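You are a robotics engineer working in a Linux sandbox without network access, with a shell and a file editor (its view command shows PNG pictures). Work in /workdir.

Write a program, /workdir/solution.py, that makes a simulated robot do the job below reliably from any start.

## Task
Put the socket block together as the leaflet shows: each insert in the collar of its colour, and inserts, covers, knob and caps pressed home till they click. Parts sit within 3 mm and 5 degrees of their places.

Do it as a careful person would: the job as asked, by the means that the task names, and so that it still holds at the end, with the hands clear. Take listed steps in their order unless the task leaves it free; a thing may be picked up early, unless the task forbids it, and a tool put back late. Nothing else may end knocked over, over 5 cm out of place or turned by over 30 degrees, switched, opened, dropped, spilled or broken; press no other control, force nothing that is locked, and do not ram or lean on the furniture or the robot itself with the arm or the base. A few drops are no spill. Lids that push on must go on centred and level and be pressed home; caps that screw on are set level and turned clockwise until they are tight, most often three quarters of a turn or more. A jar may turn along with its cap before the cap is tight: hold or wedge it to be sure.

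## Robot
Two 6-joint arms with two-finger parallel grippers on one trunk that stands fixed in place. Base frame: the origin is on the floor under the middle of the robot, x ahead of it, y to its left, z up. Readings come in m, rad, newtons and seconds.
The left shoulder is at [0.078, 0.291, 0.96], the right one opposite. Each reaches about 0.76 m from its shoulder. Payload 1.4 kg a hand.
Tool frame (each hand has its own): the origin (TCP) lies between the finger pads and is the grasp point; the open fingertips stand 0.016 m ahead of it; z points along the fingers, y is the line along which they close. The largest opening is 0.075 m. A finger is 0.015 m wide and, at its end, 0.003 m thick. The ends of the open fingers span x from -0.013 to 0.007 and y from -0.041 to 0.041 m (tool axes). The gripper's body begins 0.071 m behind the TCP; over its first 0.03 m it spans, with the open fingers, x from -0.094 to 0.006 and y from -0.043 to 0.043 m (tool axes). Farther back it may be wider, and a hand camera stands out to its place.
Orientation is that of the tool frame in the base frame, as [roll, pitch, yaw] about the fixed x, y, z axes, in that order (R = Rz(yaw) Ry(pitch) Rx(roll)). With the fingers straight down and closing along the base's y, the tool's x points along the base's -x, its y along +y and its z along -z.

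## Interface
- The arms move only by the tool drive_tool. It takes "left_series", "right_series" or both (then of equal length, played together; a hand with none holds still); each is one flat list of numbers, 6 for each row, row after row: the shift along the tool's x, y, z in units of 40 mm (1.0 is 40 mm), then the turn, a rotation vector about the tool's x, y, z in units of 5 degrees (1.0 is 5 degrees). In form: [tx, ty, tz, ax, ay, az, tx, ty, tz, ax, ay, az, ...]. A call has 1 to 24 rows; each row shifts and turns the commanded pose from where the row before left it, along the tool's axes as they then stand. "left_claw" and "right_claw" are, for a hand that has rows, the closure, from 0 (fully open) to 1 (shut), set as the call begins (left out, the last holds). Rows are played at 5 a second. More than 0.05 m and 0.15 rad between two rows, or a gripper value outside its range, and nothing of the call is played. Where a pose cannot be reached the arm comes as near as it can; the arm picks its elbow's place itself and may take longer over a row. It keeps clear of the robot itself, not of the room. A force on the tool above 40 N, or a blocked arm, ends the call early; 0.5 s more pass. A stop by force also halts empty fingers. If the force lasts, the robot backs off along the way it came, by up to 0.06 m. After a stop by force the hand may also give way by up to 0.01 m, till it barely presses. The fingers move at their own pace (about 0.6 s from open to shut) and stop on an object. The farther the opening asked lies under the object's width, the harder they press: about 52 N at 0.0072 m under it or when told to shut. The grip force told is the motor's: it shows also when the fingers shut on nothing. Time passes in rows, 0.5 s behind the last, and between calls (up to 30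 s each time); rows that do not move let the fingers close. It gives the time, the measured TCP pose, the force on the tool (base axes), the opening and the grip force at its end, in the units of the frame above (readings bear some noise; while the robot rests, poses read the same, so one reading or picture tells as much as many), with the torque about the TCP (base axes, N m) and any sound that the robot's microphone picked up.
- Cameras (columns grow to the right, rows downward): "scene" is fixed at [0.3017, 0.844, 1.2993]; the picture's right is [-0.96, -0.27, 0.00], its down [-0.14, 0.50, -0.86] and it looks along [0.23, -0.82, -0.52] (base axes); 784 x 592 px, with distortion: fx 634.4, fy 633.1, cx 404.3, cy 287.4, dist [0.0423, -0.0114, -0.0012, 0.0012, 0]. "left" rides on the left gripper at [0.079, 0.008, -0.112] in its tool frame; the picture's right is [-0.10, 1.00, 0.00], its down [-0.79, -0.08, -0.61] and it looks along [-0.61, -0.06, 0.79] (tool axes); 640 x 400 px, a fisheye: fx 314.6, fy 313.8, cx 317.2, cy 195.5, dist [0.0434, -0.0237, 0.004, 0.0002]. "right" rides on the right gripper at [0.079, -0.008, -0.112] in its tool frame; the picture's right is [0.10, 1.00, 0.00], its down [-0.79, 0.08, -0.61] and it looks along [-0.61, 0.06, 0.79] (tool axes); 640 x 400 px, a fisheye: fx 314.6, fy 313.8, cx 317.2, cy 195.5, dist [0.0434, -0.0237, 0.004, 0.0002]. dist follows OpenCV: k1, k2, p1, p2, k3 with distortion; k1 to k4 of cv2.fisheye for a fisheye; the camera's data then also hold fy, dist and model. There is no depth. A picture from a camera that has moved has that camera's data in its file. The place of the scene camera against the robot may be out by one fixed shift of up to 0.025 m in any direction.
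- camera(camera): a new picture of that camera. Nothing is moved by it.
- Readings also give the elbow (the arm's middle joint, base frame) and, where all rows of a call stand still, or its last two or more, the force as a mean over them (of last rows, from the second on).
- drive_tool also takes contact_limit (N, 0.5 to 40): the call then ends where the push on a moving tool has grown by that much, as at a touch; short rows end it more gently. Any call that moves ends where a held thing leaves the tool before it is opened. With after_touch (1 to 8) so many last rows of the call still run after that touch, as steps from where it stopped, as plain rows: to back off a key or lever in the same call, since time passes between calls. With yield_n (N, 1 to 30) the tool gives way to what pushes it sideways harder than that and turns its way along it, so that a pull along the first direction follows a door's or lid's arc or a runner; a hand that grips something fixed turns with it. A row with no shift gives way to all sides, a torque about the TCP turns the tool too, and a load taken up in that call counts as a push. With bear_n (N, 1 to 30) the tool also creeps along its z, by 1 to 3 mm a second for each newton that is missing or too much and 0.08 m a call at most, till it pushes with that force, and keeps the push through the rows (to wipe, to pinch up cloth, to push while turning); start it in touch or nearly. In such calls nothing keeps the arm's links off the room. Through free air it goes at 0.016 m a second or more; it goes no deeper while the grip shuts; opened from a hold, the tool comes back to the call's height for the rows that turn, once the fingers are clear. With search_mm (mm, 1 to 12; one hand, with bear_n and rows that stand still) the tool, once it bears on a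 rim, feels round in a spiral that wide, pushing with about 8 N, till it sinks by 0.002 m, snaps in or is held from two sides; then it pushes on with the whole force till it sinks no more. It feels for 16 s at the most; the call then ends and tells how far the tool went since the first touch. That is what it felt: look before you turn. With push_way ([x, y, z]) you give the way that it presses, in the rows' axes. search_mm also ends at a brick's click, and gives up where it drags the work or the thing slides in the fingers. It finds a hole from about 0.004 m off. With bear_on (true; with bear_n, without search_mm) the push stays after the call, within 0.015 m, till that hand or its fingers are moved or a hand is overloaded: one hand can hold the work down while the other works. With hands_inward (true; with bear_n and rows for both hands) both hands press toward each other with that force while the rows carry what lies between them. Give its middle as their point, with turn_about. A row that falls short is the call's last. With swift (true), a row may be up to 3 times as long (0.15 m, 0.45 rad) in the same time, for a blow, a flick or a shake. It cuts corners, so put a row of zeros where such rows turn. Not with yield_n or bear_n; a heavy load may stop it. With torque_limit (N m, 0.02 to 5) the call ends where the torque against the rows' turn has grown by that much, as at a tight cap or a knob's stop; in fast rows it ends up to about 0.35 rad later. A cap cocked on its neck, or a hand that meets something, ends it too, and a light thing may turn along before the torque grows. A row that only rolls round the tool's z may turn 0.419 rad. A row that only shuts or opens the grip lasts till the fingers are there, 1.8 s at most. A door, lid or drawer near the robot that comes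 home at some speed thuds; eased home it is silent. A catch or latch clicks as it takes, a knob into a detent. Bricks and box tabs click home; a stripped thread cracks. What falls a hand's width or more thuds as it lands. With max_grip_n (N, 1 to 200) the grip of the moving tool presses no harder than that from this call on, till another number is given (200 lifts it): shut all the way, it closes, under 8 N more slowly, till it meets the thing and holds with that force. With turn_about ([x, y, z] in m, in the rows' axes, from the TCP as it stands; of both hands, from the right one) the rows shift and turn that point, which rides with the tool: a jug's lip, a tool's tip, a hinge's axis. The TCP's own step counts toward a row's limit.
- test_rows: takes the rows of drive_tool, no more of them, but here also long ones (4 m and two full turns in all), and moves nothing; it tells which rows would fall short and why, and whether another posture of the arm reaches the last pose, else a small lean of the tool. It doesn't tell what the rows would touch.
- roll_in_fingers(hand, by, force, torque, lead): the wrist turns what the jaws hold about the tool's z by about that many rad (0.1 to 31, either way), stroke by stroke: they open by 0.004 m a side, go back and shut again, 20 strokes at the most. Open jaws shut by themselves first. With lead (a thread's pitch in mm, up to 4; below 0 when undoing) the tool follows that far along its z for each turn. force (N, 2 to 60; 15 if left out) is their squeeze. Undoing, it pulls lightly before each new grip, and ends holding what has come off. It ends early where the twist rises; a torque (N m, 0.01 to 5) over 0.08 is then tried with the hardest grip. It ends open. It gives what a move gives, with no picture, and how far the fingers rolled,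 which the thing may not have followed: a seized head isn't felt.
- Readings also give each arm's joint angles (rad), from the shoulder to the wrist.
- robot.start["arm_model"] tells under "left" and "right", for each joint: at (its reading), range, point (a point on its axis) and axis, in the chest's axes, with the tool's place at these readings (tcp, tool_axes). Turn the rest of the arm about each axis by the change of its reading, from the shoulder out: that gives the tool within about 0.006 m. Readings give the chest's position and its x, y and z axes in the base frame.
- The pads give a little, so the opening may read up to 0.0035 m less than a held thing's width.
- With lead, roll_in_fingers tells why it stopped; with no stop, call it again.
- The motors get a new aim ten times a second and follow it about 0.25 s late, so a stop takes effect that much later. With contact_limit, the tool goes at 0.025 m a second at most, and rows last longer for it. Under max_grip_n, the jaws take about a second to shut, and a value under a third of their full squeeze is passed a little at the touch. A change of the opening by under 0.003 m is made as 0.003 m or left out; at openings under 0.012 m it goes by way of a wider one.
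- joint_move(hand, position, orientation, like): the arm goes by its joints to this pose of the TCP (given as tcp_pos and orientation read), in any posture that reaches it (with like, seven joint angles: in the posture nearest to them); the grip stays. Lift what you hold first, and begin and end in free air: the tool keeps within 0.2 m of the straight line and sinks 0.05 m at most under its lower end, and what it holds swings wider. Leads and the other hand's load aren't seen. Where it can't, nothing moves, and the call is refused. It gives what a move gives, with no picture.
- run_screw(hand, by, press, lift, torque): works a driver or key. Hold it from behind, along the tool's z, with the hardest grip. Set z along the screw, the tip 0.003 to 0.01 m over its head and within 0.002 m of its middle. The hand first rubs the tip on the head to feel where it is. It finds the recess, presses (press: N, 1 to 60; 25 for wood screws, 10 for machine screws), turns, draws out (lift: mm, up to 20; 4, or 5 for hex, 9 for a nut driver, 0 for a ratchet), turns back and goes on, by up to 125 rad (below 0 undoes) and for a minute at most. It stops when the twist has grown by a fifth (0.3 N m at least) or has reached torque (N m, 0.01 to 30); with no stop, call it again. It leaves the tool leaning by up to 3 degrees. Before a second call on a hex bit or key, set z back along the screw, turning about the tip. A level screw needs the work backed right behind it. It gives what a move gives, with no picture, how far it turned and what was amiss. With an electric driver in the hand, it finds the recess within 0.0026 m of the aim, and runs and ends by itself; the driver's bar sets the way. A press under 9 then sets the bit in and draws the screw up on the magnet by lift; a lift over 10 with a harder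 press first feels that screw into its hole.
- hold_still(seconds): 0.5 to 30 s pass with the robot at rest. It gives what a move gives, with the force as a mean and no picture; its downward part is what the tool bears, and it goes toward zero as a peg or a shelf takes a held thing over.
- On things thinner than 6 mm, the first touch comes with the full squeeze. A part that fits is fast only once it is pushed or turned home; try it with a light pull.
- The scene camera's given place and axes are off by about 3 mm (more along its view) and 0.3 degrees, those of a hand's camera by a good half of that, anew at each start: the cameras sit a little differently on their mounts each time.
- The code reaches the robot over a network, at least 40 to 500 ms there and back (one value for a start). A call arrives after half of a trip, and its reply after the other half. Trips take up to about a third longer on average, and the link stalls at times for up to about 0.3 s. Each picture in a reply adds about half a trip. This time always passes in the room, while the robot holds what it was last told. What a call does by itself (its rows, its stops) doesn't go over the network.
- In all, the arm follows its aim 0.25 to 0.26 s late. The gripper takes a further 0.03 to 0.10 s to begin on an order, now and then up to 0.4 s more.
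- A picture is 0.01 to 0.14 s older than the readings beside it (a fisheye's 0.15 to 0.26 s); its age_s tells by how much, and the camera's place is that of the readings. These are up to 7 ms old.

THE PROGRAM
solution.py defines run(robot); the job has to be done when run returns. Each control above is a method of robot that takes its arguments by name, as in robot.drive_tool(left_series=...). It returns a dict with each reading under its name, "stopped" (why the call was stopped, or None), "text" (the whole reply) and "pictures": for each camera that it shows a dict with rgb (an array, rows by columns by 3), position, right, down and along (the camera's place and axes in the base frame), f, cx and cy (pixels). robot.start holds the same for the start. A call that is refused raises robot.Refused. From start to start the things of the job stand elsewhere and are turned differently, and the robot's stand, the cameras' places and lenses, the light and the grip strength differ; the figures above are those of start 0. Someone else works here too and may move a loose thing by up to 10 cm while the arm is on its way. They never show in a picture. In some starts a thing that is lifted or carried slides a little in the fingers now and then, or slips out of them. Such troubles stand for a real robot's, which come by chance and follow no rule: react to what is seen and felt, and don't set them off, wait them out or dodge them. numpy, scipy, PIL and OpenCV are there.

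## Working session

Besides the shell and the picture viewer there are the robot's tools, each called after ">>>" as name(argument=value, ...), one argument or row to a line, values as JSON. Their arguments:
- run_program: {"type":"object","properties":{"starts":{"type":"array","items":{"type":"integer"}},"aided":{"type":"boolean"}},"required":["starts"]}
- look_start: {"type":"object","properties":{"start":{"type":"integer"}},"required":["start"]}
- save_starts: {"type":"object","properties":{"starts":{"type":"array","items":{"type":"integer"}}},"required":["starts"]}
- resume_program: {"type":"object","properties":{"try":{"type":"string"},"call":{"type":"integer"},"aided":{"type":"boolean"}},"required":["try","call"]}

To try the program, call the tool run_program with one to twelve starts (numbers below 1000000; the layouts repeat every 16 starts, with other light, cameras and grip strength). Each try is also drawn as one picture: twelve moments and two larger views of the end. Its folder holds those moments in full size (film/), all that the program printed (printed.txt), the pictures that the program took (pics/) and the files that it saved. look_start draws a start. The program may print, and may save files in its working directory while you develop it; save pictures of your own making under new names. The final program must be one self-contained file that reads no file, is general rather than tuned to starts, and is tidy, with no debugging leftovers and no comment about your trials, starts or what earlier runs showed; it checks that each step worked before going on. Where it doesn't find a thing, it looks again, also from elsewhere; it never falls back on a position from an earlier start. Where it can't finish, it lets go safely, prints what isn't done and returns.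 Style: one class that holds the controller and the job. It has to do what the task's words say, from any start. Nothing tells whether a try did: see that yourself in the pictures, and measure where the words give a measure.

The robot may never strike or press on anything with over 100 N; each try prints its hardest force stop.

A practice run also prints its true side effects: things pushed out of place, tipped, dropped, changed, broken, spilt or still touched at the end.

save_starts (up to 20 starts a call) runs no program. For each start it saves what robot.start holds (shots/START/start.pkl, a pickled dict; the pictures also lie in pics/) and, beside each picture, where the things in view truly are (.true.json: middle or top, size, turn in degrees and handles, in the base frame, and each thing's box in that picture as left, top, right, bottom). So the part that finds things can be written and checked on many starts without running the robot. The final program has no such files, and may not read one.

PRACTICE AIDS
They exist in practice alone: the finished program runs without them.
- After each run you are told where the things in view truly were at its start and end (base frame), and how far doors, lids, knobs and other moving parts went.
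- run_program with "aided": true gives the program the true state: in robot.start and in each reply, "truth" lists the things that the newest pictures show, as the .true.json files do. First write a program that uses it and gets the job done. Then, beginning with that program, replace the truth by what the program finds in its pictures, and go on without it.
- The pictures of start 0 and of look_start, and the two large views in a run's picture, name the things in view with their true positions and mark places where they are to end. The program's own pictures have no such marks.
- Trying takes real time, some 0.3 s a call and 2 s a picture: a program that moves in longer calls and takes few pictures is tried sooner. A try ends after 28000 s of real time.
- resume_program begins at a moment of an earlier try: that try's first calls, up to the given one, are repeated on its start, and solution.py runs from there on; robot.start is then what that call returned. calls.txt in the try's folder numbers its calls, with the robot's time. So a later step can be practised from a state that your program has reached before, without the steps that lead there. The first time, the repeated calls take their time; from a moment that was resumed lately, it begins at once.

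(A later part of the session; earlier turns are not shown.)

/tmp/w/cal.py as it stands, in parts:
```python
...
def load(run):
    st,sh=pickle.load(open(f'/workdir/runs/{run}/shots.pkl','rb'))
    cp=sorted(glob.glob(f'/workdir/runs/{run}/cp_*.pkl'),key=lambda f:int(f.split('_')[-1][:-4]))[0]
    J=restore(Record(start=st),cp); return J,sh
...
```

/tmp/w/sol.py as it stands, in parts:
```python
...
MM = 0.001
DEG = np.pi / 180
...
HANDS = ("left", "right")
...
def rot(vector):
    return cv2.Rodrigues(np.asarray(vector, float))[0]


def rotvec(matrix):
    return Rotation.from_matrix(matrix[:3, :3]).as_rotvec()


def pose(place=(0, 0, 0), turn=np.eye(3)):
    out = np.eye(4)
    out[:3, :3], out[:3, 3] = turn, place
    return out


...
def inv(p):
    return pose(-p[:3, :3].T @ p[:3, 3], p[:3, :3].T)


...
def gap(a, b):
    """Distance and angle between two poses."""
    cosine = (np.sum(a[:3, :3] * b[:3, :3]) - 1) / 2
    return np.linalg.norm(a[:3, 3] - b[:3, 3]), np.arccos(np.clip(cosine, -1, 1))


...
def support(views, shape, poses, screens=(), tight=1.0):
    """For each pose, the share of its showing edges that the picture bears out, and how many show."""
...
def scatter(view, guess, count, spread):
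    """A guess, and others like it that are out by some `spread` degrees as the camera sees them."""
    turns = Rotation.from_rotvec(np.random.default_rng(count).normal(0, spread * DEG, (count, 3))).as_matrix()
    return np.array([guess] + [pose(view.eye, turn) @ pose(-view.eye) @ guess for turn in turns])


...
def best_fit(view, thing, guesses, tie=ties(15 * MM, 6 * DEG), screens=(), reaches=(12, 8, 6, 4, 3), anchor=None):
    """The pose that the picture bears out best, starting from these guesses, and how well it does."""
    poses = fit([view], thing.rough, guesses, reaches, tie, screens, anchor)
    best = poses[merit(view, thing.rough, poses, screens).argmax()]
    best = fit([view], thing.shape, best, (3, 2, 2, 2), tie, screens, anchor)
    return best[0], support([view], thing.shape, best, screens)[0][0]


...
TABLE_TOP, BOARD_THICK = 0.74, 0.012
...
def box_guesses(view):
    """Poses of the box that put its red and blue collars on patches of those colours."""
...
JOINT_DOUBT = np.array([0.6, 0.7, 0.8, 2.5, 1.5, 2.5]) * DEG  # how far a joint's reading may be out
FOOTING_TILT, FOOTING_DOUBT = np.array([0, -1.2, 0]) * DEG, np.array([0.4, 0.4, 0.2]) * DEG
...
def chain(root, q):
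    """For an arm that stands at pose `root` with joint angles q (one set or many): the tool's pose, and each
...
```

```bash
cd /workdir && cat src/p2_view.py; ./build.sh dev; cp solution.py /tmp/w/sol.py; cd /tmp/w; time python3 cal.py 053_start113; cat cal2.py
```

```text
# ---------------------------------------------------------------- matching shapes in a hand camera's picture

def ray_hits(solids, points, eye, grow=0.0):
    """Whether a solid lies between each point and the eye, and whether one lies behind the point."""
    starts, runs = (p.reshape(-1, 3).T.astype(np.float32) for p in (points, eye - points))
    before, behind = np.zeros((2, starts.shape[1]), bool)
    for planes in solids:
        planes = planes.astype(np.float32)
        slope = planes[:, :3] @ runs
        slope[np.abs(slope) < 1e-9] = 1e-9
        cut = (np.float32(grow) - planes[:, 3:] - planes[:, :3] @ starts) / slope
        far = np.copysign(np.float32(1e9), slope)
        enter, leave = np.minimum(cut, -far).max(0), np.maximum(cut, -far).min(0)
        before |= np.maximum(enter, 0) < np.minimum(leave, 1)
        behind |= enter < np.minimum(leave, 0)
    return before.reshape(points.shape[:-1]), behind.reshape(points.shape[:-1])


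def placed(solids, p, grow=0.0):
    """Convex solids carried into the outer frame by pose p."""
    return [(planes - [0, 0, 0, grow]) @ inv(p) for planes in solids]


def camera_pose(picture):
    axes = np.array([picture[k] for k in ("right", "down", "along")], float).T
    return pose(picture["position"], Rotation.from_matrix(axes).as_matrix())


def make_view(picture, **facts):
    raw = picture["rgb"].astype(np.float32)
    fine = cv2.GaussianBlur(raw, (0, 0), 0.8)
    return Record(rgb=picture["rgb"], fine=fine, soft=cv2.GaussianBlur(raw, (0, 0), 1.5),
                  burnt=cv2.erode((fine.min(-1) > 244).astype(np.float32), np.ones((5, 5))),
                  dist=np.array(picture["dist"], float), level=float(np.median(fine[:200])) + 4,
                  focal=np.array([picture["f"], picture["fy"]]), centre=np.array([picture["cx"], picture["cy"]]),
                  grain=max(0.5, 2.2 * float(np.median(np.abs(np.diff(fine[:150], axis=1))))), **facts)


def mount_view(view, camera, screens=()):
    """Gives a view the pose of its camera, and the solids that stand in its way."""
    view.eye, view.axes, view.screens = camera[:3, 3], camera[:3, :3], list(screens)
    return view


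def bent(view, angle):
    k, square = view.dist, angle * angle
    return angle * (1 + square * (k[0] + square * (k[1] + square * (k[2] + square * k[3]))))


def pixels(view, points):
    local = (points - view.eye) @ view.axes
    off = np.hypot(local[..., 0], local[..., 1]) + 1e-12
    angle = np.minimum(np.arctan2(off, local[..., 2]), 1.5)
    return local[..., :2] * (bent(view, angle) / off)[..., None] * view.focal + view.centre


def in_picture(view, where, margin=4):
    size = np.array(view.rgb.shape[1::-1])
    return ((where > margin) & (where < size - margin)).all(-1) & (np.linalg.norm(where - view.centre, axis=-1) < 345)


def sample(image, where):
    flat = where.reshape(-1, 2).astype(np.float32)
    grid = np.resize(flat, (len(flat) // 512 + 1, 512, 2))
    values = cv2.remap(image, grid, None, cv2.INTER_LINEAR, borderMode=cv2.BORDER_REPLICATE)
    values = values.reshape(grid.shape[0] * 512, -1)
    return values[:len(flat)].reshape(*where.shape[:-1], values.shape[1])


def turned(poses, h, vectors):
    return np.einsum("nij,nj->ni", poses[h, :3, :3], vectors)


def eye_in(view, poses):
    return np.einsum("hji,hj->hi", poses[:, :3, :3], view.eye - poses[:, :3, 3])


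def showing_edges(view, shape, poses, screens=()):
    """The edge samples that show at each pose: pose index, sample index, and whether the paint ends there."""
    eye = eye_in(view, poses)
    sight = unit(eye[:, None] - shape.at)
    one, two = np.sum(sight * shape.face1, -1), np.sum(sight * shape.face2, -1)
    border = (one > 0) != (two > 0)
    shows = border | shape.sharp & (np.minimum(one, two) > 0.1) | shape.flat & (one > 0.12)
    h, i = np.nonzero(shows & (np.abs(np.sum(sight * shape.along, -1)) < 0.97))
    hidden, backed = ray_hits(shape.solids, shape.at[i], eye[h], -0.25 * MM)
    points = turned(poses, h, shape.at[i]) + poses[h, :3, 3]
    hidden |= ray_hits(view.screens + list(screens), points, view.eye)[0]
    where = pixels(view, points)
    keep = ~hidden & in_picture(view, where) & (sample(view.burnt, where)[:, 0] < 0.5)
    painted = shape.flat[i] | border[h, i] & (~backed | (shape.paint[i] != shape.paint[0]))
    return h[keep], i[keep], painted[keep]


def match_edges(view, shape, poses, h, i, painted, reach):
    """Seeks each sample's edge up to `reach` pixels to its sides: how far off it is, and how sure."""
    points = turned(poses, h, shape.at[i]) + poses[h, :3, 3]
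    along = turned(poses, h, shape.along[i])
    across = unit(np.cross(points - view.eye, along))
    across *= np.where(np.sum(across * turned(poses, h, shape.outward[i]), 1) < 0, -1, 1)[:, None]
    here = pixels(view, points)
    way = (pixels(view, points + 0.1 * MM * across) - here) / (0.1 * MM)
    lag = 2 if reach > 4 else 4
    steps = np.arange(-reach - 1, reach + 1.01, 2 / lag)
    line = here[:, None] + steps[:, None] * unit(way)[:, None]
    if reach > 4:
        colour = sample(view.soft, line)
    else:
        side = unit(pixels(view, points + 0.1 * MM * along) - here)[:, None]
        colour = sum(sample(view.fine, line + k * side) for k in (-2, 0, 2)) / 3
    fall = colour[:, :-lag] - colour[:, lag:]
    agree = np.einsum("nsc,nc->ns", fall, TONES[shape.paint[i]] * painted[:, None])
    size = np.sqrt(np.einsum("nsc,nsc->ns", fall, fall))
    size = np.maximum(size + 1.5 * np.minimum(agree, 0), 0) + np.maximum(agree, 0)
    size /= 2 * view.grain + 0.04 * colour.mean((1, 2))[:, None]
    steps = steps[lag // 2 + 1:-lag // 2 - 1]
    left, mid, right = size[:, :-2], size[:, 1:-1], size[:, 2:]
    sure = np.where((mid >= left) & (mid > right), mid * mid / (mid * mid + 2.0), 0)
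    sure *= (mid / (size.max(1, keepdims=True) + 1e-6)) ** 0.35
    best = np.arange(len(h)), np.argmax(sure * np.exp(-0.5 * (steps / (0.6 * reach)) ** 2), 1)
    between = (right[best] - left[best]) / (2 * mid[best] - left[best] - right[best] + 1e-6)
    return points, across * np.linalg.norm(way, axis=1)[:, None], steps[best[1]] + np.clip(between, -1, 1) / lag, sure[best]


def matches(views, shape, poses, reach, screens):
    """For all edge samples that show: pose and sample index, paint flag, place, pixels per metre across, offset, trust."""
    showing = [(view, showing_edges(view, shape, poses, screens)) for view in views]
    found = [edges + match_edges(view, shape, poses, *edges, reach) for view, edges in showing if len(edges[0])]
    return [np.concatenate(column) for column in zip(*found)]


def ties(shift, turn):
    """Weights that hold a fit to a guess, from how far (m, rad; per axis) that may be out."""
    return np.diag(1 / np.r_[np.ones(3) * shift, np.ones(3) * turn] ** 2)


def fit(views, shape, poses, reaches=(8, 6, 4, 3, 2, 2), tie=ties(10 * MM, 15 * DEG), screens=(), anchor=None):
    """Moves each pose till the shape's edges lie on those of the picture; it is tied to the anchor, or else to its start."""
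    poses = np.array(poses, float).reshape(-1, 4, 4)
    first = poses.copy() if anchor is None else np.broadcast_to(anchor, poses.shape)
    for reach in reaches:
        found = matches(views, shape, poses, reach, screens)
        if not found:
            break
        h, _, _, points, across, off, sure = found
        pivots = carry(poses, shape.middle[None])[:, 0]
        rows = np.c_[across, np.cross(points - pivots[h], across)]
        drift = np.c_[pivots - carry(first, shape.middle[None])[:, 0],
                      Rotation.from_matrix(poses[:, :3, :3] @ np.swapaxes(first[:, :3, :3], 1, 2)).as_rotvec()]
        member = csr_matrix((np.ones(len(h)), (h, np.arange(len(h)))), shape=(len(poses), len(h)))
        step, spread = np.zeros((len(poses), 6)), 0.25 * reach
        for width in (3, 1.5, 1):
            rest = (off - np.sum(rows * step[h], 1)) / (width * spread)
            weighted = rows * (sure / (1 + rest ** 2) ** 2 / (2 * spread) ** 2)[:, None]
            normal = (member @ (weighted[:, :, None] * rows[:, None]).reshape(-1, 36)).reshape(-1, 6, 6) + tie
            step = np.linalg.solve(normal, (member @ (weighted * off[:, None]) - drift @ tie)[..., None])[..., 0]
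        poses[:, :3, :3] = Rotation.from_rotvec(step[:, 3:]).as_matrix() @ poses[:, :3, :3]
        poses[:, :3, 3] = pivots + step[:, :3] - poses[:, :3, :3] @ shape.middle
    return poses


def support(views, shape, poses, screens=(), tight=1.0):
    """For each pose, the share of its showing edges that the picture bears out, and how many show."""
    poses = np.array(poses, float).reshape(-1, 4, 4)
    found = matches(views, shape, poses, 3, screens)
    if not found:
        return np.zeros((2, len(poses)))
    h, i, painted, _, _, off, sure = found
    weight = np.where(painted, 1.0 + shape.flat[i], 0.5)
    total = np.bincount(h, weight, len(poses))
    borne = np.bincount(h, weight * sure * np.exp(-0.5 * (off / tight) ** 2), len(poses))
    return borne / (total + 2), total


def scatter(view, guess, count, spread):
    """A guess, and others like it that are out by some `spread` degrees as the camera sees them."""
    turns = Rotation.from_rotvec(np.random.default_rng(count).normal(0, spread * DEG, (count, 3))).as_matrix()
    return np.array([guess] + [pose(view.eye, turn) @ pose(-view.eye) @ guess for turn in turns])


def merit(view, shape, poses, screens=()):
    """For each pose, by how many edge samples the picture bears it out better than chance would."""
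    shares, counts = support([view], shape, poses, screens)
    return counts * (shares - 0.3)


def best_fit(view, thing, guesses, tie=ties(15 * MM, 6 * DEG), screens=(), reaches=(12, 8, 6, 4, 3), anchor=None):
    """The pose that the picture bears out best, starting from these guesses, and how well it does."""
    poses = fit([view], thing.rough, guesses, reaches, tie, screens, anchor)
    best = poses[merit(view, thing.rough, poses, screens).argmax()]
    best = fit([view], thing.shape, best, (3, 2, 2, 2), tie, screens, anchor)
    return best[0], support([view], thing.shape, best, screens)[0][0]
left offset [ 0.0  0.5 -0.0  0.7 -1.0  2.7] root [ 4.0  3.3 -4.8] [ 0.0 -1.0  0.0] mount [  78.1    7.3 -112.6]
right offset [ 0.3 -4.3 -0.0  1.2  1.8  1.6] root [  6.3  -7.6 -27.3] [ 0.1 -1.3  0.0] mount [  78.9   -7.9 -113.7]
box [610.0  60.0 751.8] [ -0.4   0.4 -89.0]
5 left score [0.8, 692.5] raw [0.8 7.0 5.1] [-0.8 -0.6  2.9] cal [ 0.2 -0.3 -0.0] [ 0.0 -0.3  0.1]
7 left score [0.83, 800.0] raw [-2.0  4.0  2.3] [-0.9 -0.0  2.8] cal [-0.1 -0.6 -0.6] [-0.2  0.1  0.0]
9 left score [0.79, 881.0] raw [5.4 5.9 0.5] [0.3 0.2 2.8] cal [ 0.1 -0.7  1.4] [-0.1 -0.0  0.1]
11 left score [0.69, 745.0] raw [ 8.4  8.2 -6.6] [1.0 1.0 2.3] cal [-0.4 -0.7  1.8] [-0.1  0.1 -0.2]
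13 left score [0.79, 217.5] raw [11.4 15.2  0.8] [ 1.6 -0.7  2.5] cal [-0.6  2.5 -0.9] [ 0.7  0.1 -0.0]
15 left score [0.83, 637.0] raw [11.6 13.5  1.0] [ 0.3 -0.3  2.9] cal [ 0.4  0.6 -0.7] [ 0.0 -0.2  0.1]
18 right score [0.55, 797.5] raw [ -3.3  39.7 -31.4] [-5.0  1.3  0.4] cal [ 2.9 44.3 -8.1] [-1.1 -0.6 -0.5]
20 right score [0.51, 842.0] raw [-10.6  38.2 -23.5] [-4.2  2.9  0.5] cal [-5.2 44.4  2.8] [-0.4  0.7 -0.2]
22 right score [0.68, 700.5] raw [-17.8 -11.8 -28.3] [-2.3  3.8  0.9] cal [-0.1 -5.8  4.1] [0.3 0.0 0.1]
28 right score [0.7, 943.0] raw [-22.3  -7.9 -43.2] [-1.4  4.5  1.3] cal [  0.5  -2.2 -11.6] [0.8 0.0 0.5]
from cal import *
import os
rows=[]
for d in sorted(glob.glob('/workdir/runs/03[2-9]*')+glob.glob('/workdir/runs/0[45]*')):
    if not os.path.exists(d+'/dev.log'): continue
    t=open(d+'/dev.log').read()
    if not t.startswith('sightings'): continue
    cp=sorted(glob.glob(d+'/cp_*.pkl'),key=lambda f:int(f.split('_')[-1][:-4]))[0]
    S=pickle.load(open(cp,'rb')); first=t.split('\n')[0]
    for a in S['arms']:
        rows.append((d.split('/')[-1],a['name'][0],first.count("'"+a['name'][0]+"'"),np.degrees(a['offset']),(a['root']-a['told_root'])[:3,3]*1000,np.degrees(rotvec(a['root']))))
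O=np.array([np.r_[r[3],r[4],r[5]] for r in rows]); print(len(rows),'mean',O.mean(0),'sd',O.std(0))
print('counts',Counter(r[2] for r in rows))
z=np.abs(O-np.median(O,0))/(1.48*np.median(np.abs(O-np.median(O,0)),0)+1e-3)
for k in np.argsort(-z[:,[1,3,4,5,6,7,8]].max(1))[:12]: print(*rows[k])
print(' '.join(sorted({r[0] for r in rows},key=lambda s:s)[-3:]), len({r[0].split('start')[1] for r in rows}))
real	0m7.415s
user	0m11.695s
sys	0m0.451s
```

```bash
cd /tmp/w && cat > cal3.py <<'EOF'
from cal import *
import os
def find_box(self, views):
    found=[]
    for view in views:
        if guesses := box_guesses(view):
            seen, score = best_fit(view, self.box, np.vstack([scatter(view, guess, 5, 1.5) for guess in guesses]))
            found.append(((score - 0.4) * support([view], self.box.shape, seen)[1][0], view, seen))
    found.sort(key=lambda f:-f[0])
    self.box.pose=found[0][2]
    out=[]
    for view in views:
        if support([view], self.box.shape, self.box.pose)[1][0] > 100:
            own=[seen for _,other,seen in found if other.arm is view.arm and gap(seen,self.box.pose)[0]<0.1]
            guesses=np.vstack([scatter(view, self.box.pose, 30, 2.5)]+[scatter(view,seen,8,1.5) for seen in own[:4]])
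            seen, score = best_fit(view, self.box, guesses)
            out.append((view,seen,score,support([view], self.box.shape, seen)[1][0]))
    return out
res={}
runs=[]
for d in sorted(glob.glob('/workdir/runs/03[2-9]*')+glob.glob('/workdir/runs/0[45]*')):
    if os.path.exists(d+'/dev.log') and open(d+'/dev.log').read().startswith('sightings'): runs.append(d.split('/')[-1])
k=int(sys.argv[1])
for run in runs[::-1][k::2]:
    try: J,sh=load(run)
    except Exception as e: print(run,e); continue
    saved=[(a.offset,a.root) for a in J.arms]; box=J.box.pose
    for a in J.arms: a.offset,a.root=np.zeros(6),a.told_root
    V=[view(J,s) for s in sh[:12]]; S=find_box(J,V)
    res[run]=dict(first=J.box.pose,old=saved,box=box,arms=[dict(told_root=a.told_root,read=[v for v in V if v.arm is a][-1].read) for a in J.arms],S=[(HANDS.index(v.arm.name),v.n,v.read,inv(v.tool)@seen,sc,cnt) for v,seen,sc,cnt in S])
    pickle.dump(res,open(f'cal3_{k}.pkl','wb'))
    print(run,' '.join(f"{v.arm.name[0]}{sc:.2f}/{cnt:.0f}" for v,seen,sc,cnt in S),flush=True)
EOF
export OMP_NUM_THREADS=1 OPENBLAS_NUM_THREADS=1; (python3 cal3.py 0 > c0.txt 2>&1 &) ; python3 cal3.py 1 > c1.txt 2>&1; sleep 15; cat c0.txt c1.txt | sort
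```

```text
032_start1 l0.73/712 l0.76/820 l0.71/885 l0.66/873 l0.70/228 l0.74/685 r0.68/808 r0.72/858 r0.61/667 r0.65/530 r0.66/964
032_start11 l0.70/856 l0.73/836 l0.64/657 l0.66/364 l0.69/973 r0.70/666 r0.69/832 r0.72/908 r0.63/861 r0.71/270 r0.70/672
032_start3 l0.72/814 l0.79/758 l0.73/672 l0.74/246 l0.73/138 l0.81/732 r0.71/658 r0.77/804 r0.76/812 r0.60/722 r0.67/222 r0.75/642
032_start4 l0.82/852 l0.84/916 l0.73/750 l0.77/755 l0.82/907 r0.74/576 r0.75/718 r0.67/250 r0.75/412 r0.74/964
033_start32 l0.82/684 l0.81/863 l0.79/862 l0.74/816 l0.74/468 l0.82/628 r0.72/630 r0.72/878 r0.69/281 r0.67/973
033_start34 l0.76/794 l0.83/892 l0.75/500 l0.69/302 l0.80/959 r0.83/693 r0.84/860 r0.78/798 r0.69/788 r0.80/796
033_start37 l0.80/786 l0.85/890 l0.77/837 l0.76/748 l0.76/824 r0.77/566 r0.76/694 r0.80/196 r0.66/323 r0.74/974
033_start41 l0.46/649 l0.42/822 l0.81/867 l0.69/816 l0.80/232 l0.82/612 r0.79/761 r0.80/858 r0.73/400 r0.82/116 r0.81/974
033_start42 l0.71/780 l0.74/914 l0.70/717 l0.73/352 l0.69/842 r0.77/796 r0.82/914 r0.71/535 r0.65/584 r0.75/944
033_start44 l0.79/698 l0.80/854 l0.65/484 l0.80/514 l0.80/972 r0.82/854 r0.82/934 r0.70/604 r0.79/654 r0.76/911
033_start45 l0.82/714 l0.84/914 l0.72/328 l0.75/252 l0.80/972 r0.83/848 r0.79/954 r0.78/564 r0.75/370 r0.75/936
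033_start47 l0.80/725 l0.79/846 l0.80/899 l0.68/789 l0.79/227 l0.80/664 r0.74/724 r0.76/824 r0.67/450 r0.56/82 r0.40/976
037_start48 l0.84/678 l0.82/866 l0.79/822 l0.69/772 l0.74/496 l0.80/633 r0.77/603 r0.78/866 r0.75/244 r0.75/973
037_start49 l0.80/680 l0.83/796 l0.76/880 l0.68/754 l0.80/626 r0.79/813 r0.82/856 r0.75/694 r0.72/444 r0.77/958
037_start50 l0.70/801 l0.76/888 l0.71/513 l0.70/182 l0.74/946 r0.75/694 r0.80/866 r0.71/786 r0.57/852 r0.74/800
037_start51 l0.74/872 l0.78/742 l0.71/765 l0.75/284 l0.76/724 r0.73/619 r0.80/790 r0.75/810 r0.67/448 r0.69/248 r0.73/633
037_start52 l0.85/848 l0.85/914 l0.77/738 l0.74/692 l0.84/892 r0.79/574 r0.82/724 r0.61/259 r0.78/464 r0.80/960
037_start53 l0.83/792 l0.86/892 l0.75/797 l0.80/742 l0.79/836 r0.81/566 r0.79/688 r0.73/194 r0.69/234 r0.76/974
037_start54 l0.83/810 l0.86/908 l0.75/544 l0.72/464 l0.82/898 r0.82/734 r0.84/900 r0.76/506 r0.59/626 r0.80/896
037_start55 l0.80/758 l0.81/932 l0.79/610 l0.72/842 l0.77/844 r0.76/724 r0.77/932 r0.78/248 r0.71/308 r0.71/972
037_start56 l0.82/825 l0.82/918 l0.79/645 l0.73/344 l0.84/931 r0.83/689 r0.85/868 r0.76/760 r0.67/965 r0.81/793
037_start57 l0.89/649 l0.87/822 l0.86/872 l0.77/918 l0.81/248 l0.83/609 r0.76/762 r0.78/858 r0.67/412 r0.70/141 r0.77/960
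037_start58 l0.77/778 l0.80/904 l0.73/778 l0.67/354 l0.75/846 r0.77/784 r0.81/908 r0.73/521 r0.70/383 r0.77/942
037_start59 l0.71/864 l0.75/843 l0.66/666 l0.69/526 l0.71/964 r0.76/676 r0.78/845 r0.77/906 r0.71/857 r0.72/298 r0.78/678
040_start60 l0.74/695 l0.76/879 l0.68/406 l0.78/478 l0.76/972 r0.83/852 r0.84/931 r0.70/612 r0.80/605 r0.80/916
040_start61 l0.79/716 l0.83/920 l0.78/326 l0.78/269 l0.79/972 r0.78/830 r0.82/946 r0.72/535 r0.54/724 r0.75/921
040_start62 l0.81/763 l0.82/906 l0.84/846 l0.73/909 l0.83/318 l0.84/698 r0.69/638 r0.70/868 r0.70/238 r0.45/476 r0.66/974
040_start63 l0.82/722 l0.84/846 l0.83/896 l0.70/832 l0.89/221 l0.82/663 r0.71/757 r0.71/845 r0.69/450 r0.76/126 r0.37/974
040_start64 l0.87/662 l0.84/862 l0.81/854 l0.72/806 l0.78/487 l0.85/626 r0.77/632 r0.77/876 r0.74/272 r0.74/973
040_start65 l0.82/690 l0.86/824 l0.78/880 l0.70/696 l0.77/261 l0.80/634 r0.75/818 r0.78/852 r0.68/714 r0.59/742 r0.73/948
040_start66 l0.69/794 l0.77/895 l0.72/504 l0.68/192 l0.77/947 r0.79/704 r0.82/852 r0.75/782 r0.57/792 r0.73/62 r0.75/800
040_start67 l0.72/847 l0.79/748 l0.72/878 l0.67/358 l0.78/729 r0.77/669 r0.82/792 r0.80/814 r0.66/682 r0.75/218 r0.78/639
040_start68 l0.87/852 l0.90/918 l0.79/739 l0.77/733 l0.84/899 r0.76/570 r0.83/703 r0.74/176 r0.76/348 r0.79/964
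040_start69 l0.79/785 l0.80/893 l0.76/790 l0.77/794 l0.76/840 r0.76/582 r0.74/696 r0.74/218 r0.62/310 r0.70/974
040_start70 l0.84/811 l0.86/918 l0.78/563 l0.78/527 l0.83/896 r0.80/773 r0.83/895 r0.74/529 r0.63/624 r0.75/878
040_start71 l0.77/760 l0.80/922 l0.79/581 l0.69/822 l0.77/861 r0.77/727 r0.77/933 r0.81/238 r0.70/324 r0.74/972
042_start84 l0.85/847 l0.87/914 l0.76/740 l0.77/752 l0.82/902 r0.79/558 r0.81/714 r0.74/209 r0.79/321 r0.77/966
042_start85 l0.76/806 l0.78/896 l0.71/814 l0.76/798 l0.70/852 r0.76/560 r0.75/692 r0.73/198 r0.61/308 r0.74/974
042_start86 l0.83/818 l0.86/920 l0.76/551 l0.72/610 l0.80/906 r0.82/752 r0.84/894 r0.76/536 r0.61/620 r0.79/877
042_start87 l0.83/780 l0.84/936 l0.80/600 l0.74/822 l0.82/856 r0.79/730 r0.79/932 r0.83/250 r0.71/305 r0.77/972
042_start88 l0.81/810 l0.79/916 l0.73/627 l0.78/268 l0.83/928 r0.74/702 r0.80/869 r0.72/760 r0.60/919 r0.73/796
042_start89 l0.46/592 l0.44/794 l0.83/852 l0.76/798 l0.73/223 l0.85/568 r0.78/749 r0.78/858 r0.74/386 r0.72/176 r0.81/974
042_start90 l0.77/784 l0.81/916 l0.76/727 l0.78/378 l0.76/862 r0.75/767 r0.82/918 r0.74/520 r0.67/561 r0.77/961
042_start91 l0.72/884 l0.76/838 l0.68/650 l0.66/310 l0.72/960 r0.72/678 r0.73/842 r0.76/911 r0.66/910 r0.74/298 r0.70/676
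042_start92 l0.72/680 l0.73/869 l0.74/260 l0.77/511 l0.71/972 r0.81/860 r0.81/938 r0.63/638 r0.79/612 r0.73/920
042_start93 l0.71/724 l0.74/922 l0.70/334 l0.70/328 l0.71/972 r0.71/864 r0.75/938 r0.66/554 r0.47/731 r0.66/918
042_start94 l0.84/753 l0.86/908 l0.85/834 l0.78/840 l0.79/274 l0.83/678 r0.74/647 r0.74/880 r0.66/253 r0.67/974
042_start95 l0.86/691 l0.85/822 l0.83/898 l0.72/834 l0.88/194 l0.81/652 r0.67/738 r0.70/827 r0.59/446 r0.69/192 r0.36/889
052_start107 l0.70/860 l0.71/861 l0.61/654 l0.62/571 l0.67/974 r0.71/677 r0.73/830 r0.77/904 r0.66/834 r0.75/244 r0.75/660
052_start115 l0.72/815 l0.79/737 l0.72/638 l0.61/224 l0.78/694 r0.72/673 r0.79/791 r0.76/823 r0.62/598 r0.66/192 r0.73/648
052_start123 l0.71/872 l0.73/832 l0.62/666 l0.59/400 l0.68/957 r0.79/686 r0.81/844 r0.78/908 r0.70/850 r0.72/258 r0.77/668
052_start131 l0.68/778 l0.74/754 l0.67/652 l0.60/250 l0.71/704 r0.75/654 r0.80/814 r0.73/806 r0.67/735 r0.73/238 r0.73/719
052_start139 l0.74/863 l0.77/846 l0.66/654 l0.66/352 l0.74/970 r0.77/662 r0.79/828 r0.75/908 r0.68/734 r0.74/280 r0.76/670
052_start155 l0.72/828 l0.76/860 l0.65/628 l0.71/529 l0.74/973 r0.75/666 r0.78/842 r0.78/904 r0.68/803 r0.77/276 r0.77/676
053_start108 l0.78/700 l0.80/852 l0.72/395 l0.81/512 l0.79/972 r0.82/851 r0.83/924 r0.68/498 r0.79/575 r0.73/902
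053_start109 l0.80/718 l0.82/914 l0.78/313 l0.78/229 l0.79/972 r0.80/828 r0.80/940 r0.71/528 r0.70/321 r0.69/922
053_start110 l0.78/783 l0.80/910 l0.82/840 l0.69/900 l0.82/314 l0.79/707 r0.60/649 r0.61/881 r0.61/228 r0.59/946
053_start111 l0.85/712 l0.85/839 l0.83/892 l0.71/791 l0.87/220 l0.80/665 r0.72/731 r0.74/826 r0.66/440 r0.47/202 r0.42/887
053_start112 l0.84/700 l0.83/858 l0.80/834 l0.70/767 l0.76/498 l0.82/631 r0.77/634 r0.78/877 r0.74/274 r0.77/198 r0.75/973
053_start113 l0.80/692 l0.83/800 l0.79/881 l0.69/745 l0.79/218 l0.83/637 r0.73/816 r0.78/838 r0.68/700 r0.67/444 r0.70/943
053_start114 l0.67/816 l0.75/891 l0.71/511 l0.63/244 l0.75/945 r0.79/690 r0.83/860 r0.76/801 r0.64/703 r0.64/76 r0.77/806
053_start147 l0.70/787 l0.75/742 l0.66/696 l0.69/218 l0.72/717 r0.74/676 r0.81/800 r0.81/823 r0.66/684 r0.72/217 r0.78/660
053_start163 l0.70/853 l0.78/752 l0.72/740 l0.75/258 l0.76/720 r0.72/648 r0.80/796 r0.79/809 r0.68/620 r0.68/218 r0.79/653
053_start171 l0.72/855 l0.75/841 l0.66/634 l0.70/360 l0.72/974 r0.73/682 r0.71/829 r0.72/903 r0.62/800 r0.73/277 r0.72/670
053_start187 l0.71/865 l0.74/840 l0.62/636 l0.61/338 l0.71/952 r0.73/679 r0.75/846 r0.75/916 r0.64/854 r0.73/315 r0.73/680
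053_start203 l0.63/868 l0.68/838 l0.61/660 l0.59/436 l0.64/966 r0.78/665 r0.80/828 r0.75/900 r0.63/732 r0.76/299 r0.74/663
```

```bash
cd /tmp/w && cat > cal4.py <<'EOF'
from cal import *
res={**pickle.load(open('cal3_0.pkl','rb')),**pickle.load(open('cal3_1.pkl','rb'))}
def calib(R,mode,thr=0.5):
    first=R['first']; S=[s for s in R['S'] if s[4]>thr and s[5]>150]
    A=[Record(**a) for a in R['arms']]; B=Record()
    def adopt(x):
        for arm,(o,f) in zip(A,x[6:].reshape(2,2,6)): arm.offset,arm.root=o,arm.told_root@pose(f[:3],rot(f[3:]))
        B.pose=pose(first[:3,3]+x[:3],rot(x[3:6])@first[:3,:3])
    def parts(x):
        adopt(x); box=B.pose; out=[]
        for a,n,read,seen,sc,cnt in S:
            seen=chain(A[a].root,read+A[a].offset)[0]@seen
            out.append(np.r_[(seen-box)[:3,3]/(1.5*MM),rotvec(seen@inv(box))/(0.3*DEG)])
        pri=[[(box[2,3]-0.02*box[2,1]-TABLE_TOP-BOARD_THICK)/MM,box[2,0]/(0.3*DEG)]]
        for k,arm in enumerate(A):
            reads=np.array([arm.read]+[s[2] for s in S if s[0]==k])
            pri+=[(chain(arm.root,reads+arm.offset)[0]-chain(arm.told_root,reads)[0])[:,:3,3].mean(0)/(4*MM),arm.offset/JOINT_DOUBT,(rotvec(arm.root)-FOOTING_TILT)/FOOTING_DOUBT]
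        return np.array(out),np.concatenate(pri)
    if mode=='old': x=least_squares(lambda x:np.concatenate([p.ravel() for p in parts(x)]),np.zeros(30),loss='soft_l1').x
    else:
        def f(x):
            o,p=parts(x); return np.r_[(o/(1+np.sum(o**2,1,keepdims=True)/6)**0.25).ravel(),p]
        x=least_squares(f,np.zeros(30)).x
    o,p=parts(x); return A,B.pose,S,o,p
if __name__=='__main__':
  out={}
  for mode in ('old','quad'):
    O=[];bad=[];rr=[]
    for run,R in sorted(res.items()):
        A,box,S,o,p=calib(R,mode); out[mode,run]=A,box
        for a in A: O.append(np.r_[np.degrees(a.offset),(a.root-a.told_root)[:3,3]*1000,np.degrees(rotvec(a.root))])
        for s,r in zip(S,o):
            rr.append(r)
            if np.linalg.norm(r)>5: bad.append((run,'lr'[s[0]],s[1],round(s[4],2),r[:3]*1.5,r[3:]*0.3))
        if run.endswith('113'): print(O[-2],O[-1],box[:3,3]*1000)
    O=np.array(O); print(mode,'mean',O.mean(0),'sd',O.std(0),'max',np.abs(O-O.mean(0)).max(0),'rms',np.round(np.sqrt(np.mean(np.square(rr),0))*100))
    for b in bad: print('  ',*b)
  pickle.dump({k:([(a.offset,a.root) for a in v[0]],v[1]) for k,v in out.items()},open('cal4.pkl','wb'))
EOF
time python3 cal4.py
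```

```text
[  0.5   0.2   0.0   0.7  -1.0   2.6   2.8  -5.0 -11.3   0.1  -1.6   0.0] [ -0.2   0.6  -0.3  -4.7   1.5   0.8 -18.8  -4.8   0.4  -0.0  -0.8  -0.0] [613.2  56.5 752.1]
old mean [ 0.0  0.3  0.0  0.4  0.1 -0.7  2.0 -1.0 -5.7 -0.1 -1.2  0.0] sd [ 0.3  0.4  0.3  2.5  1.0  2.3 10.2  3.5  4.9  0.2  0.3  0.0] max [ 1.0  2.1  1.0  5.9  2.7  5.2 24.5 11.1 22.8  0.9  1.0  0.1] rms [142.0 183.0 104.0 137.0 231.0 143.0]
   032_start1 l 13 0.7 [-0.8  6.1 -0.3] [ 1.1  0.4 -0.2]
   032_start11 l 11 0.66 [-3.0 10.6  2.3] [1.2 1.1 0.2]
   032_start3 l 5 0.72 [ 9.0 -6.0 -5.6] [-0.4 -0.9 -1.3]
   032_start3 l 9 0.73 [-4.4  4.2  5.7] [0.2 0.8 0.2]
   032_start3 l 11 0.74 [ 0.8 -6.7 -0.5] [-0.1 -0.2 -0.9]
   032_start3 r 24 0.6 [ 0.7 -0.8 -0.2] [-0.9 -0.4 -1.1]
   032_start3 r 26 0.67 [1.5 3.5 0.6] [ 1.7 -0.4 -0.6]
   032_start4 r 24 0.75 [ -0.1 -11.4   1.0] [-1.5 -2.1 -0.2]
   033_start34 l 11 0.69 [-1.5  0.4  3.4] [-2.4  0.3 -1.5]
   033_start47 l 13 0.79 [-1.1  4.3 -0.2] [1.3 0.3 0.3]
   037_start50 l 11 0.7 [-3.9  7.0  4.5] [-1.0  1.7 -0.3]
   037_start51 l 9 0.71 [-6.1  6.3  7.3] [0.1 0.9 0.5]
   037_start51 l 15 0.76 [10.5 -6.7 -3.3] [-0.4 -0.7 -0.3]
   037_start52 r 24 0.78 [-0.3 -3.2  0.2] [-1.6  1.7  0.0]
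   037_start56 l 11 0.73 [ 2.2  0.4 -2.0] [ 2.1 -0.2  0.8]
   037_start59 l 15 0.71 [-7.3  5.2  1.3] [0.2 0.2 0.8]
   040_start61 r 24 0.54 [ 14.3 -45.5  -8.7] [ -0.1 -14.0  -0.8]
   040_start63 r 20 0.71 [-3.7 -2.9  2.3] [-0.7  0.9 -0.9]
   040_start66 l 5 0.69 [ 5.0 -6.3 -3.5] [-1.2 -1.0 -1.3]
   040_start66 l 11 0.68 [-1.9  4.4  6.2] [-3.3  0.7 -0.9]
   040_start67 l 9 0.72 [-2.2  3.6  3.2] [0.5 0.9 0.4]
   040_start67 l 11 0.67 [-0.5  9.1  2.0] [-0.3  1.5 -0.3]
   040_start67 l 15 0.78 [12.8 -3.2 -4.6] [ 0.1 -0.6 -0.1]
   040_start71 r 18 0.77 [-5.3 -0.4  1.9] [-0.7  0.7 -0.9]
   042_start84 r 24 0.79 [ 0.3 -6.7  2.2] [ 0.0 -1.1 -0.6]
   042_start86 l 11 0.72 [ 3.4 -0.8 -1.0] [ 0.9 -6.6  0.1]
   042_start91 l 11 0.66 [-0.1 -5.9 -0.7] [ 0.3 -0.5 -1.1]
   042_start94 r 22 0.66 [-1.8  5.1 -0.1] [0.6 0.2 1.8]
   052_start107 l 9 0.61 [ 5.8 -9.3 -1.8] [-0.5 -0.3 -0.0]
   052_start107 l 11 0.62 [-0.8  8.3  2.2] [2.0 0.4 0.3]
   052_start115 l 9 0.72 [-3.3  1.0  5.6] [-0.3  1.0 -0.2]
   052_start115 l 11 0.61 [ 5.9 -5.8 -1.9] [ 0.1 -0.2  0.2]
   052_start115 l 15 0.78 [-9.8 10.0  6.6] [0.5 0.7 1.0]
   052_start123 l 11 0.59 [0.2 8.9 0.2] [2.1 0.6 0.3]
   052_start131 l 7 0.74 [ 3.6 -3.2 -1.1] [-0.4 -0.6 -1.0]
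   052_start131 l 11 0.6 [1.5 1.1 0.0] [2.2 0.1 0.2]
   052_start131 l 15 0.71 [-13.5   4.0   1.3] [0.1 0.9 0.7]
   052_start139 l 11 0.66 [1.6 7.7 1.3] [2.3 1.2 0.3]
   052_start155 l 11 0.71 [-3.4  4.6  0.3] [ 1.8 -0.3  0.1]
   053_start110 r 22 0.61 [-13.8  -0.1   2.3] [0.4 3.4 3.9]
   053_start114 l 11 0.63 [12.7 -0.2 -3.6] [ 1.9 -0.2  6.3]
   053_start147 l 7 0.75 [-10.9   0.9   2.3] [0.2 0.3 1.3]
   053_start147 l 11 0.69 [-2.1 15.7  4.7] [-1.2  0.7 -0.2]
   053_start147 l 15 0.72 [25.4 -5.5 -6.0] [ 0.0 -1.4 -0.1]
   053_start163 l 5 0.7 [ 8.2 -4.5 -6.6] [-0.6 -0.7 -1.1]
   053_start163 r 26 0.68 [-6.1 -6.4  3.8] [-0.9  1.2 -1.3]
   053_start187 l 11 0.61 [1.5 7.9 0.3] [2.6 1.1 0.5]
   053_start203 l 9 0.61 [ 4.4 -7.2 -2.2] [-0.2 -0.5 -0.2]
   053_start203 l 15 0.64 [-4.4  5.7  2.2] [0.2 0.1 0.7]
[  0.4   0.2   0.0   0.7  -1.0   2.6   3.0  -4.6 -10.7   0.1  -1.6   0.0] [ -0.2   0.6  -0.4  -4.4   1.6   0.8 -18.8  -5.0  -1.2  -0.0  -0.8  -0.0] [613.1  56.6 752.1]
quad mean [ 0.0  0.3  0.1  0.4  0.1 -0.7  1.9 -1.0 -5.7 -0.1 -1.2  0.0] sd [ 0.2  0.3  0.3  2.4  1.0  2.3 10.1  3.3  3.9  0.2  0.2  0.0] max [ 0.8  0.9  0.7  5.4  2.7  5.0 24.2 11.0 12.1  0.6  0.7  0.1] rms [135.0 189.0 115.0 143.0 230.0 145.0]
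   032_start1 l 13 0.7 [-1.6  6.2 -0.3] [ 1.1  0.5 -0.2]
   032_start11 l 11 0.66 [-3.5 10.9  2.9] [1.2 1.0 0.2]
   032_start3 l 5 0.72 [ 9.0 -6.6 -5.8] [-0.5 -0.9 -1.3]
   032_start3 l 9 0.73 [-4.1  4.8  5.8] [0.2 0.7 0.1]
   032_start3 r 24 0.6 [ 1.5 -0.8 -0.1] [-1.0 -0.5 -1.2]
   032_start3 r 26 0.67 [2.7 3.1 0.9] [ 1.7 -0.6 -0.7]
   032_start4 r 24 0.75 [  0.5 -11.4   2.0] [-1.6 -2.3 -0.3]
   033_start34 l 11 0.69 [-2.2  0.4  4.0] [-2.4  0.4 -1.5]
   033_start47 l 13 0.79 [-1.9  4.2 -0.4] [1.3 0.4 0.3]
   037_start50 l 11 0.7 [-4.9  7.5  5.1] [-1.1  1.6 -0.5]
   037_start51 l 9 0.71 [-6.6  6.5  7.4] [0.1 1.0 0.5]
   037_start51 l 15 0.76 [ 9.5 -7.0 -4.0] [-0.4 -0.6 -0.3]
   037_start52 r 24 0.78 [-0.5 -4.1 -0.1] [-1.6  1.7  0.0]
   037_start56 l 11 0.73 [ 3.0  1.0 -2.7] [ 2.2 -0.3  0.8]
   037_start59 l 15 0.71 [-7.1  6.7  2.7] [0.3 0.2 0.8]
   040_start61 r 24 0.54 [ 14.9 -46.5 -10.2] [ -0.2 -13.9  -0.9]
   040_start63 r 20 0.71 [-4.6 -3.8  2.9] [-0.8  0.9 -1.0]
   040_start66 l 5 0.69 [ 5.1 -7.3 -3.5] [-1.2 -0.9 -1.5]
   040_start66 l 11 0.68 [-4.8  5.6  6.5] [-3.3  0.6 -1.1]
   040_start67 l 9 0.72 [-4.4  3.4  4.5] [0.4 0.9 0.3]
   040_start67 l 11 0.67 [-3.8  8.5  5.2] [-0.4  1.3 -0.4]
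   040_start67 l 15 0.78 [ 8.7 -5.0 -4.6] [ 0.2 -0.5 -0.2]
   040_start71 r 18 0.77 [-5.3 -0.6  2.3] [-0.7  0.7 -1.0]
   042_start84 r 24 0.79 [ 1.1 -7.0  3.7] [ 0.1 -1.5 -0.7]
   042_start86 l 11 0.72 [ 4.6 -1.5 -2.5] [ 1.2 -6.4  0.0]
   042_start91 l 11 0.66 [-0.5 -5.6 -1.2] [ 0.4 -0.5 -1.1]
   042_start94 r 22 0.66 [-2.4  6.2 -0.2] [0.7 0.4 1.8]
   052_start107 l 9 0.61 [ 5.7 -9.0 -1.7] [-0.5 -0.3 -0.0]
   052_start107 l 11 0.62 [-1.0  8.7  2.7] [1.9 0.4 0.4]
   052_start115 l 9 0.72 [-4.6  3.1  6.3] [-0.1  1.0 -0.2]
   052_start115 l 15 0.78 [-11.6  11.8   7.7] [0.8 0.8 1.1]
   052_start123 l 11 0.59 [ 0.5 11.3 -0.3] [2.2 0.7 0.4]
   052_start131 l 11 0.6 [5.1 5.3 0.7] [2.4 0.2 0.5]
   052_start131 l 15 0.71 [-10.2   6.7   5.9] [0.2 1.0 0.9]
   052_start139 l 11 0.66 [2.3 8.6 2.0] [2.4 1.3 0.4]
   052_start155 l 11 0.71 [-4.5  6.4  0.3] [ 1.8 -0.6  0.1]
   053_start109 r 24 0.7 [ 2.2  4.9 -0.8] [ 0.9 -0.4  0.3]
   053_start110 r 22 0.61 [-14.0   0.9   3.5] [0.6 3.4 4.0]
   053_start114 l 11 0.63 [13.2  0.9 -6.4] [ 2.2 -0.3  6.3]
   053_start147 l 5 0.7 [ 6.0 -4.1 -3.1] [-0.6 -0.6 -1.1]
   053_start147 l 7 0.75 [-5.7  2.3  2.9] [0.3 0.3 0.7]
   053_start147 l 11 0.69 [-6.8 12.2  8.7] [-2.0  0.6 -0.8]
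   053_start147 l 15 0.72 [ 19.7 -10.2 -10.2] [-0.3 -1.0 -0.6]
   053_start163 l 5 0.7 [ 8.0 -5.5 -6.5] [-0.6 -0.6 -1.2]
   053_start163 r 26 0.68 [-6.8 -7.1  3.8] [-0.8  1.2 -1.4]
   053_start187 l 11 0.61 [ 3.3  9.6 -1.0] [2.9 1.4 0.6]
   053_start203 l 9 0.61 [ 4.3 -6.4 -1.9] [-0.2 -0.5 -0.1]
   053_start203 l 15 0.64 [-4.7  6.4  2.8] [0.2 0.2 0.7]
   053_start203 r 24 0.63 [2.0 0.2 0.3] [-1.1 -0.5 -0.9]
real	3m6.938s
user	3m6.656s
sys	0m0.215s
```

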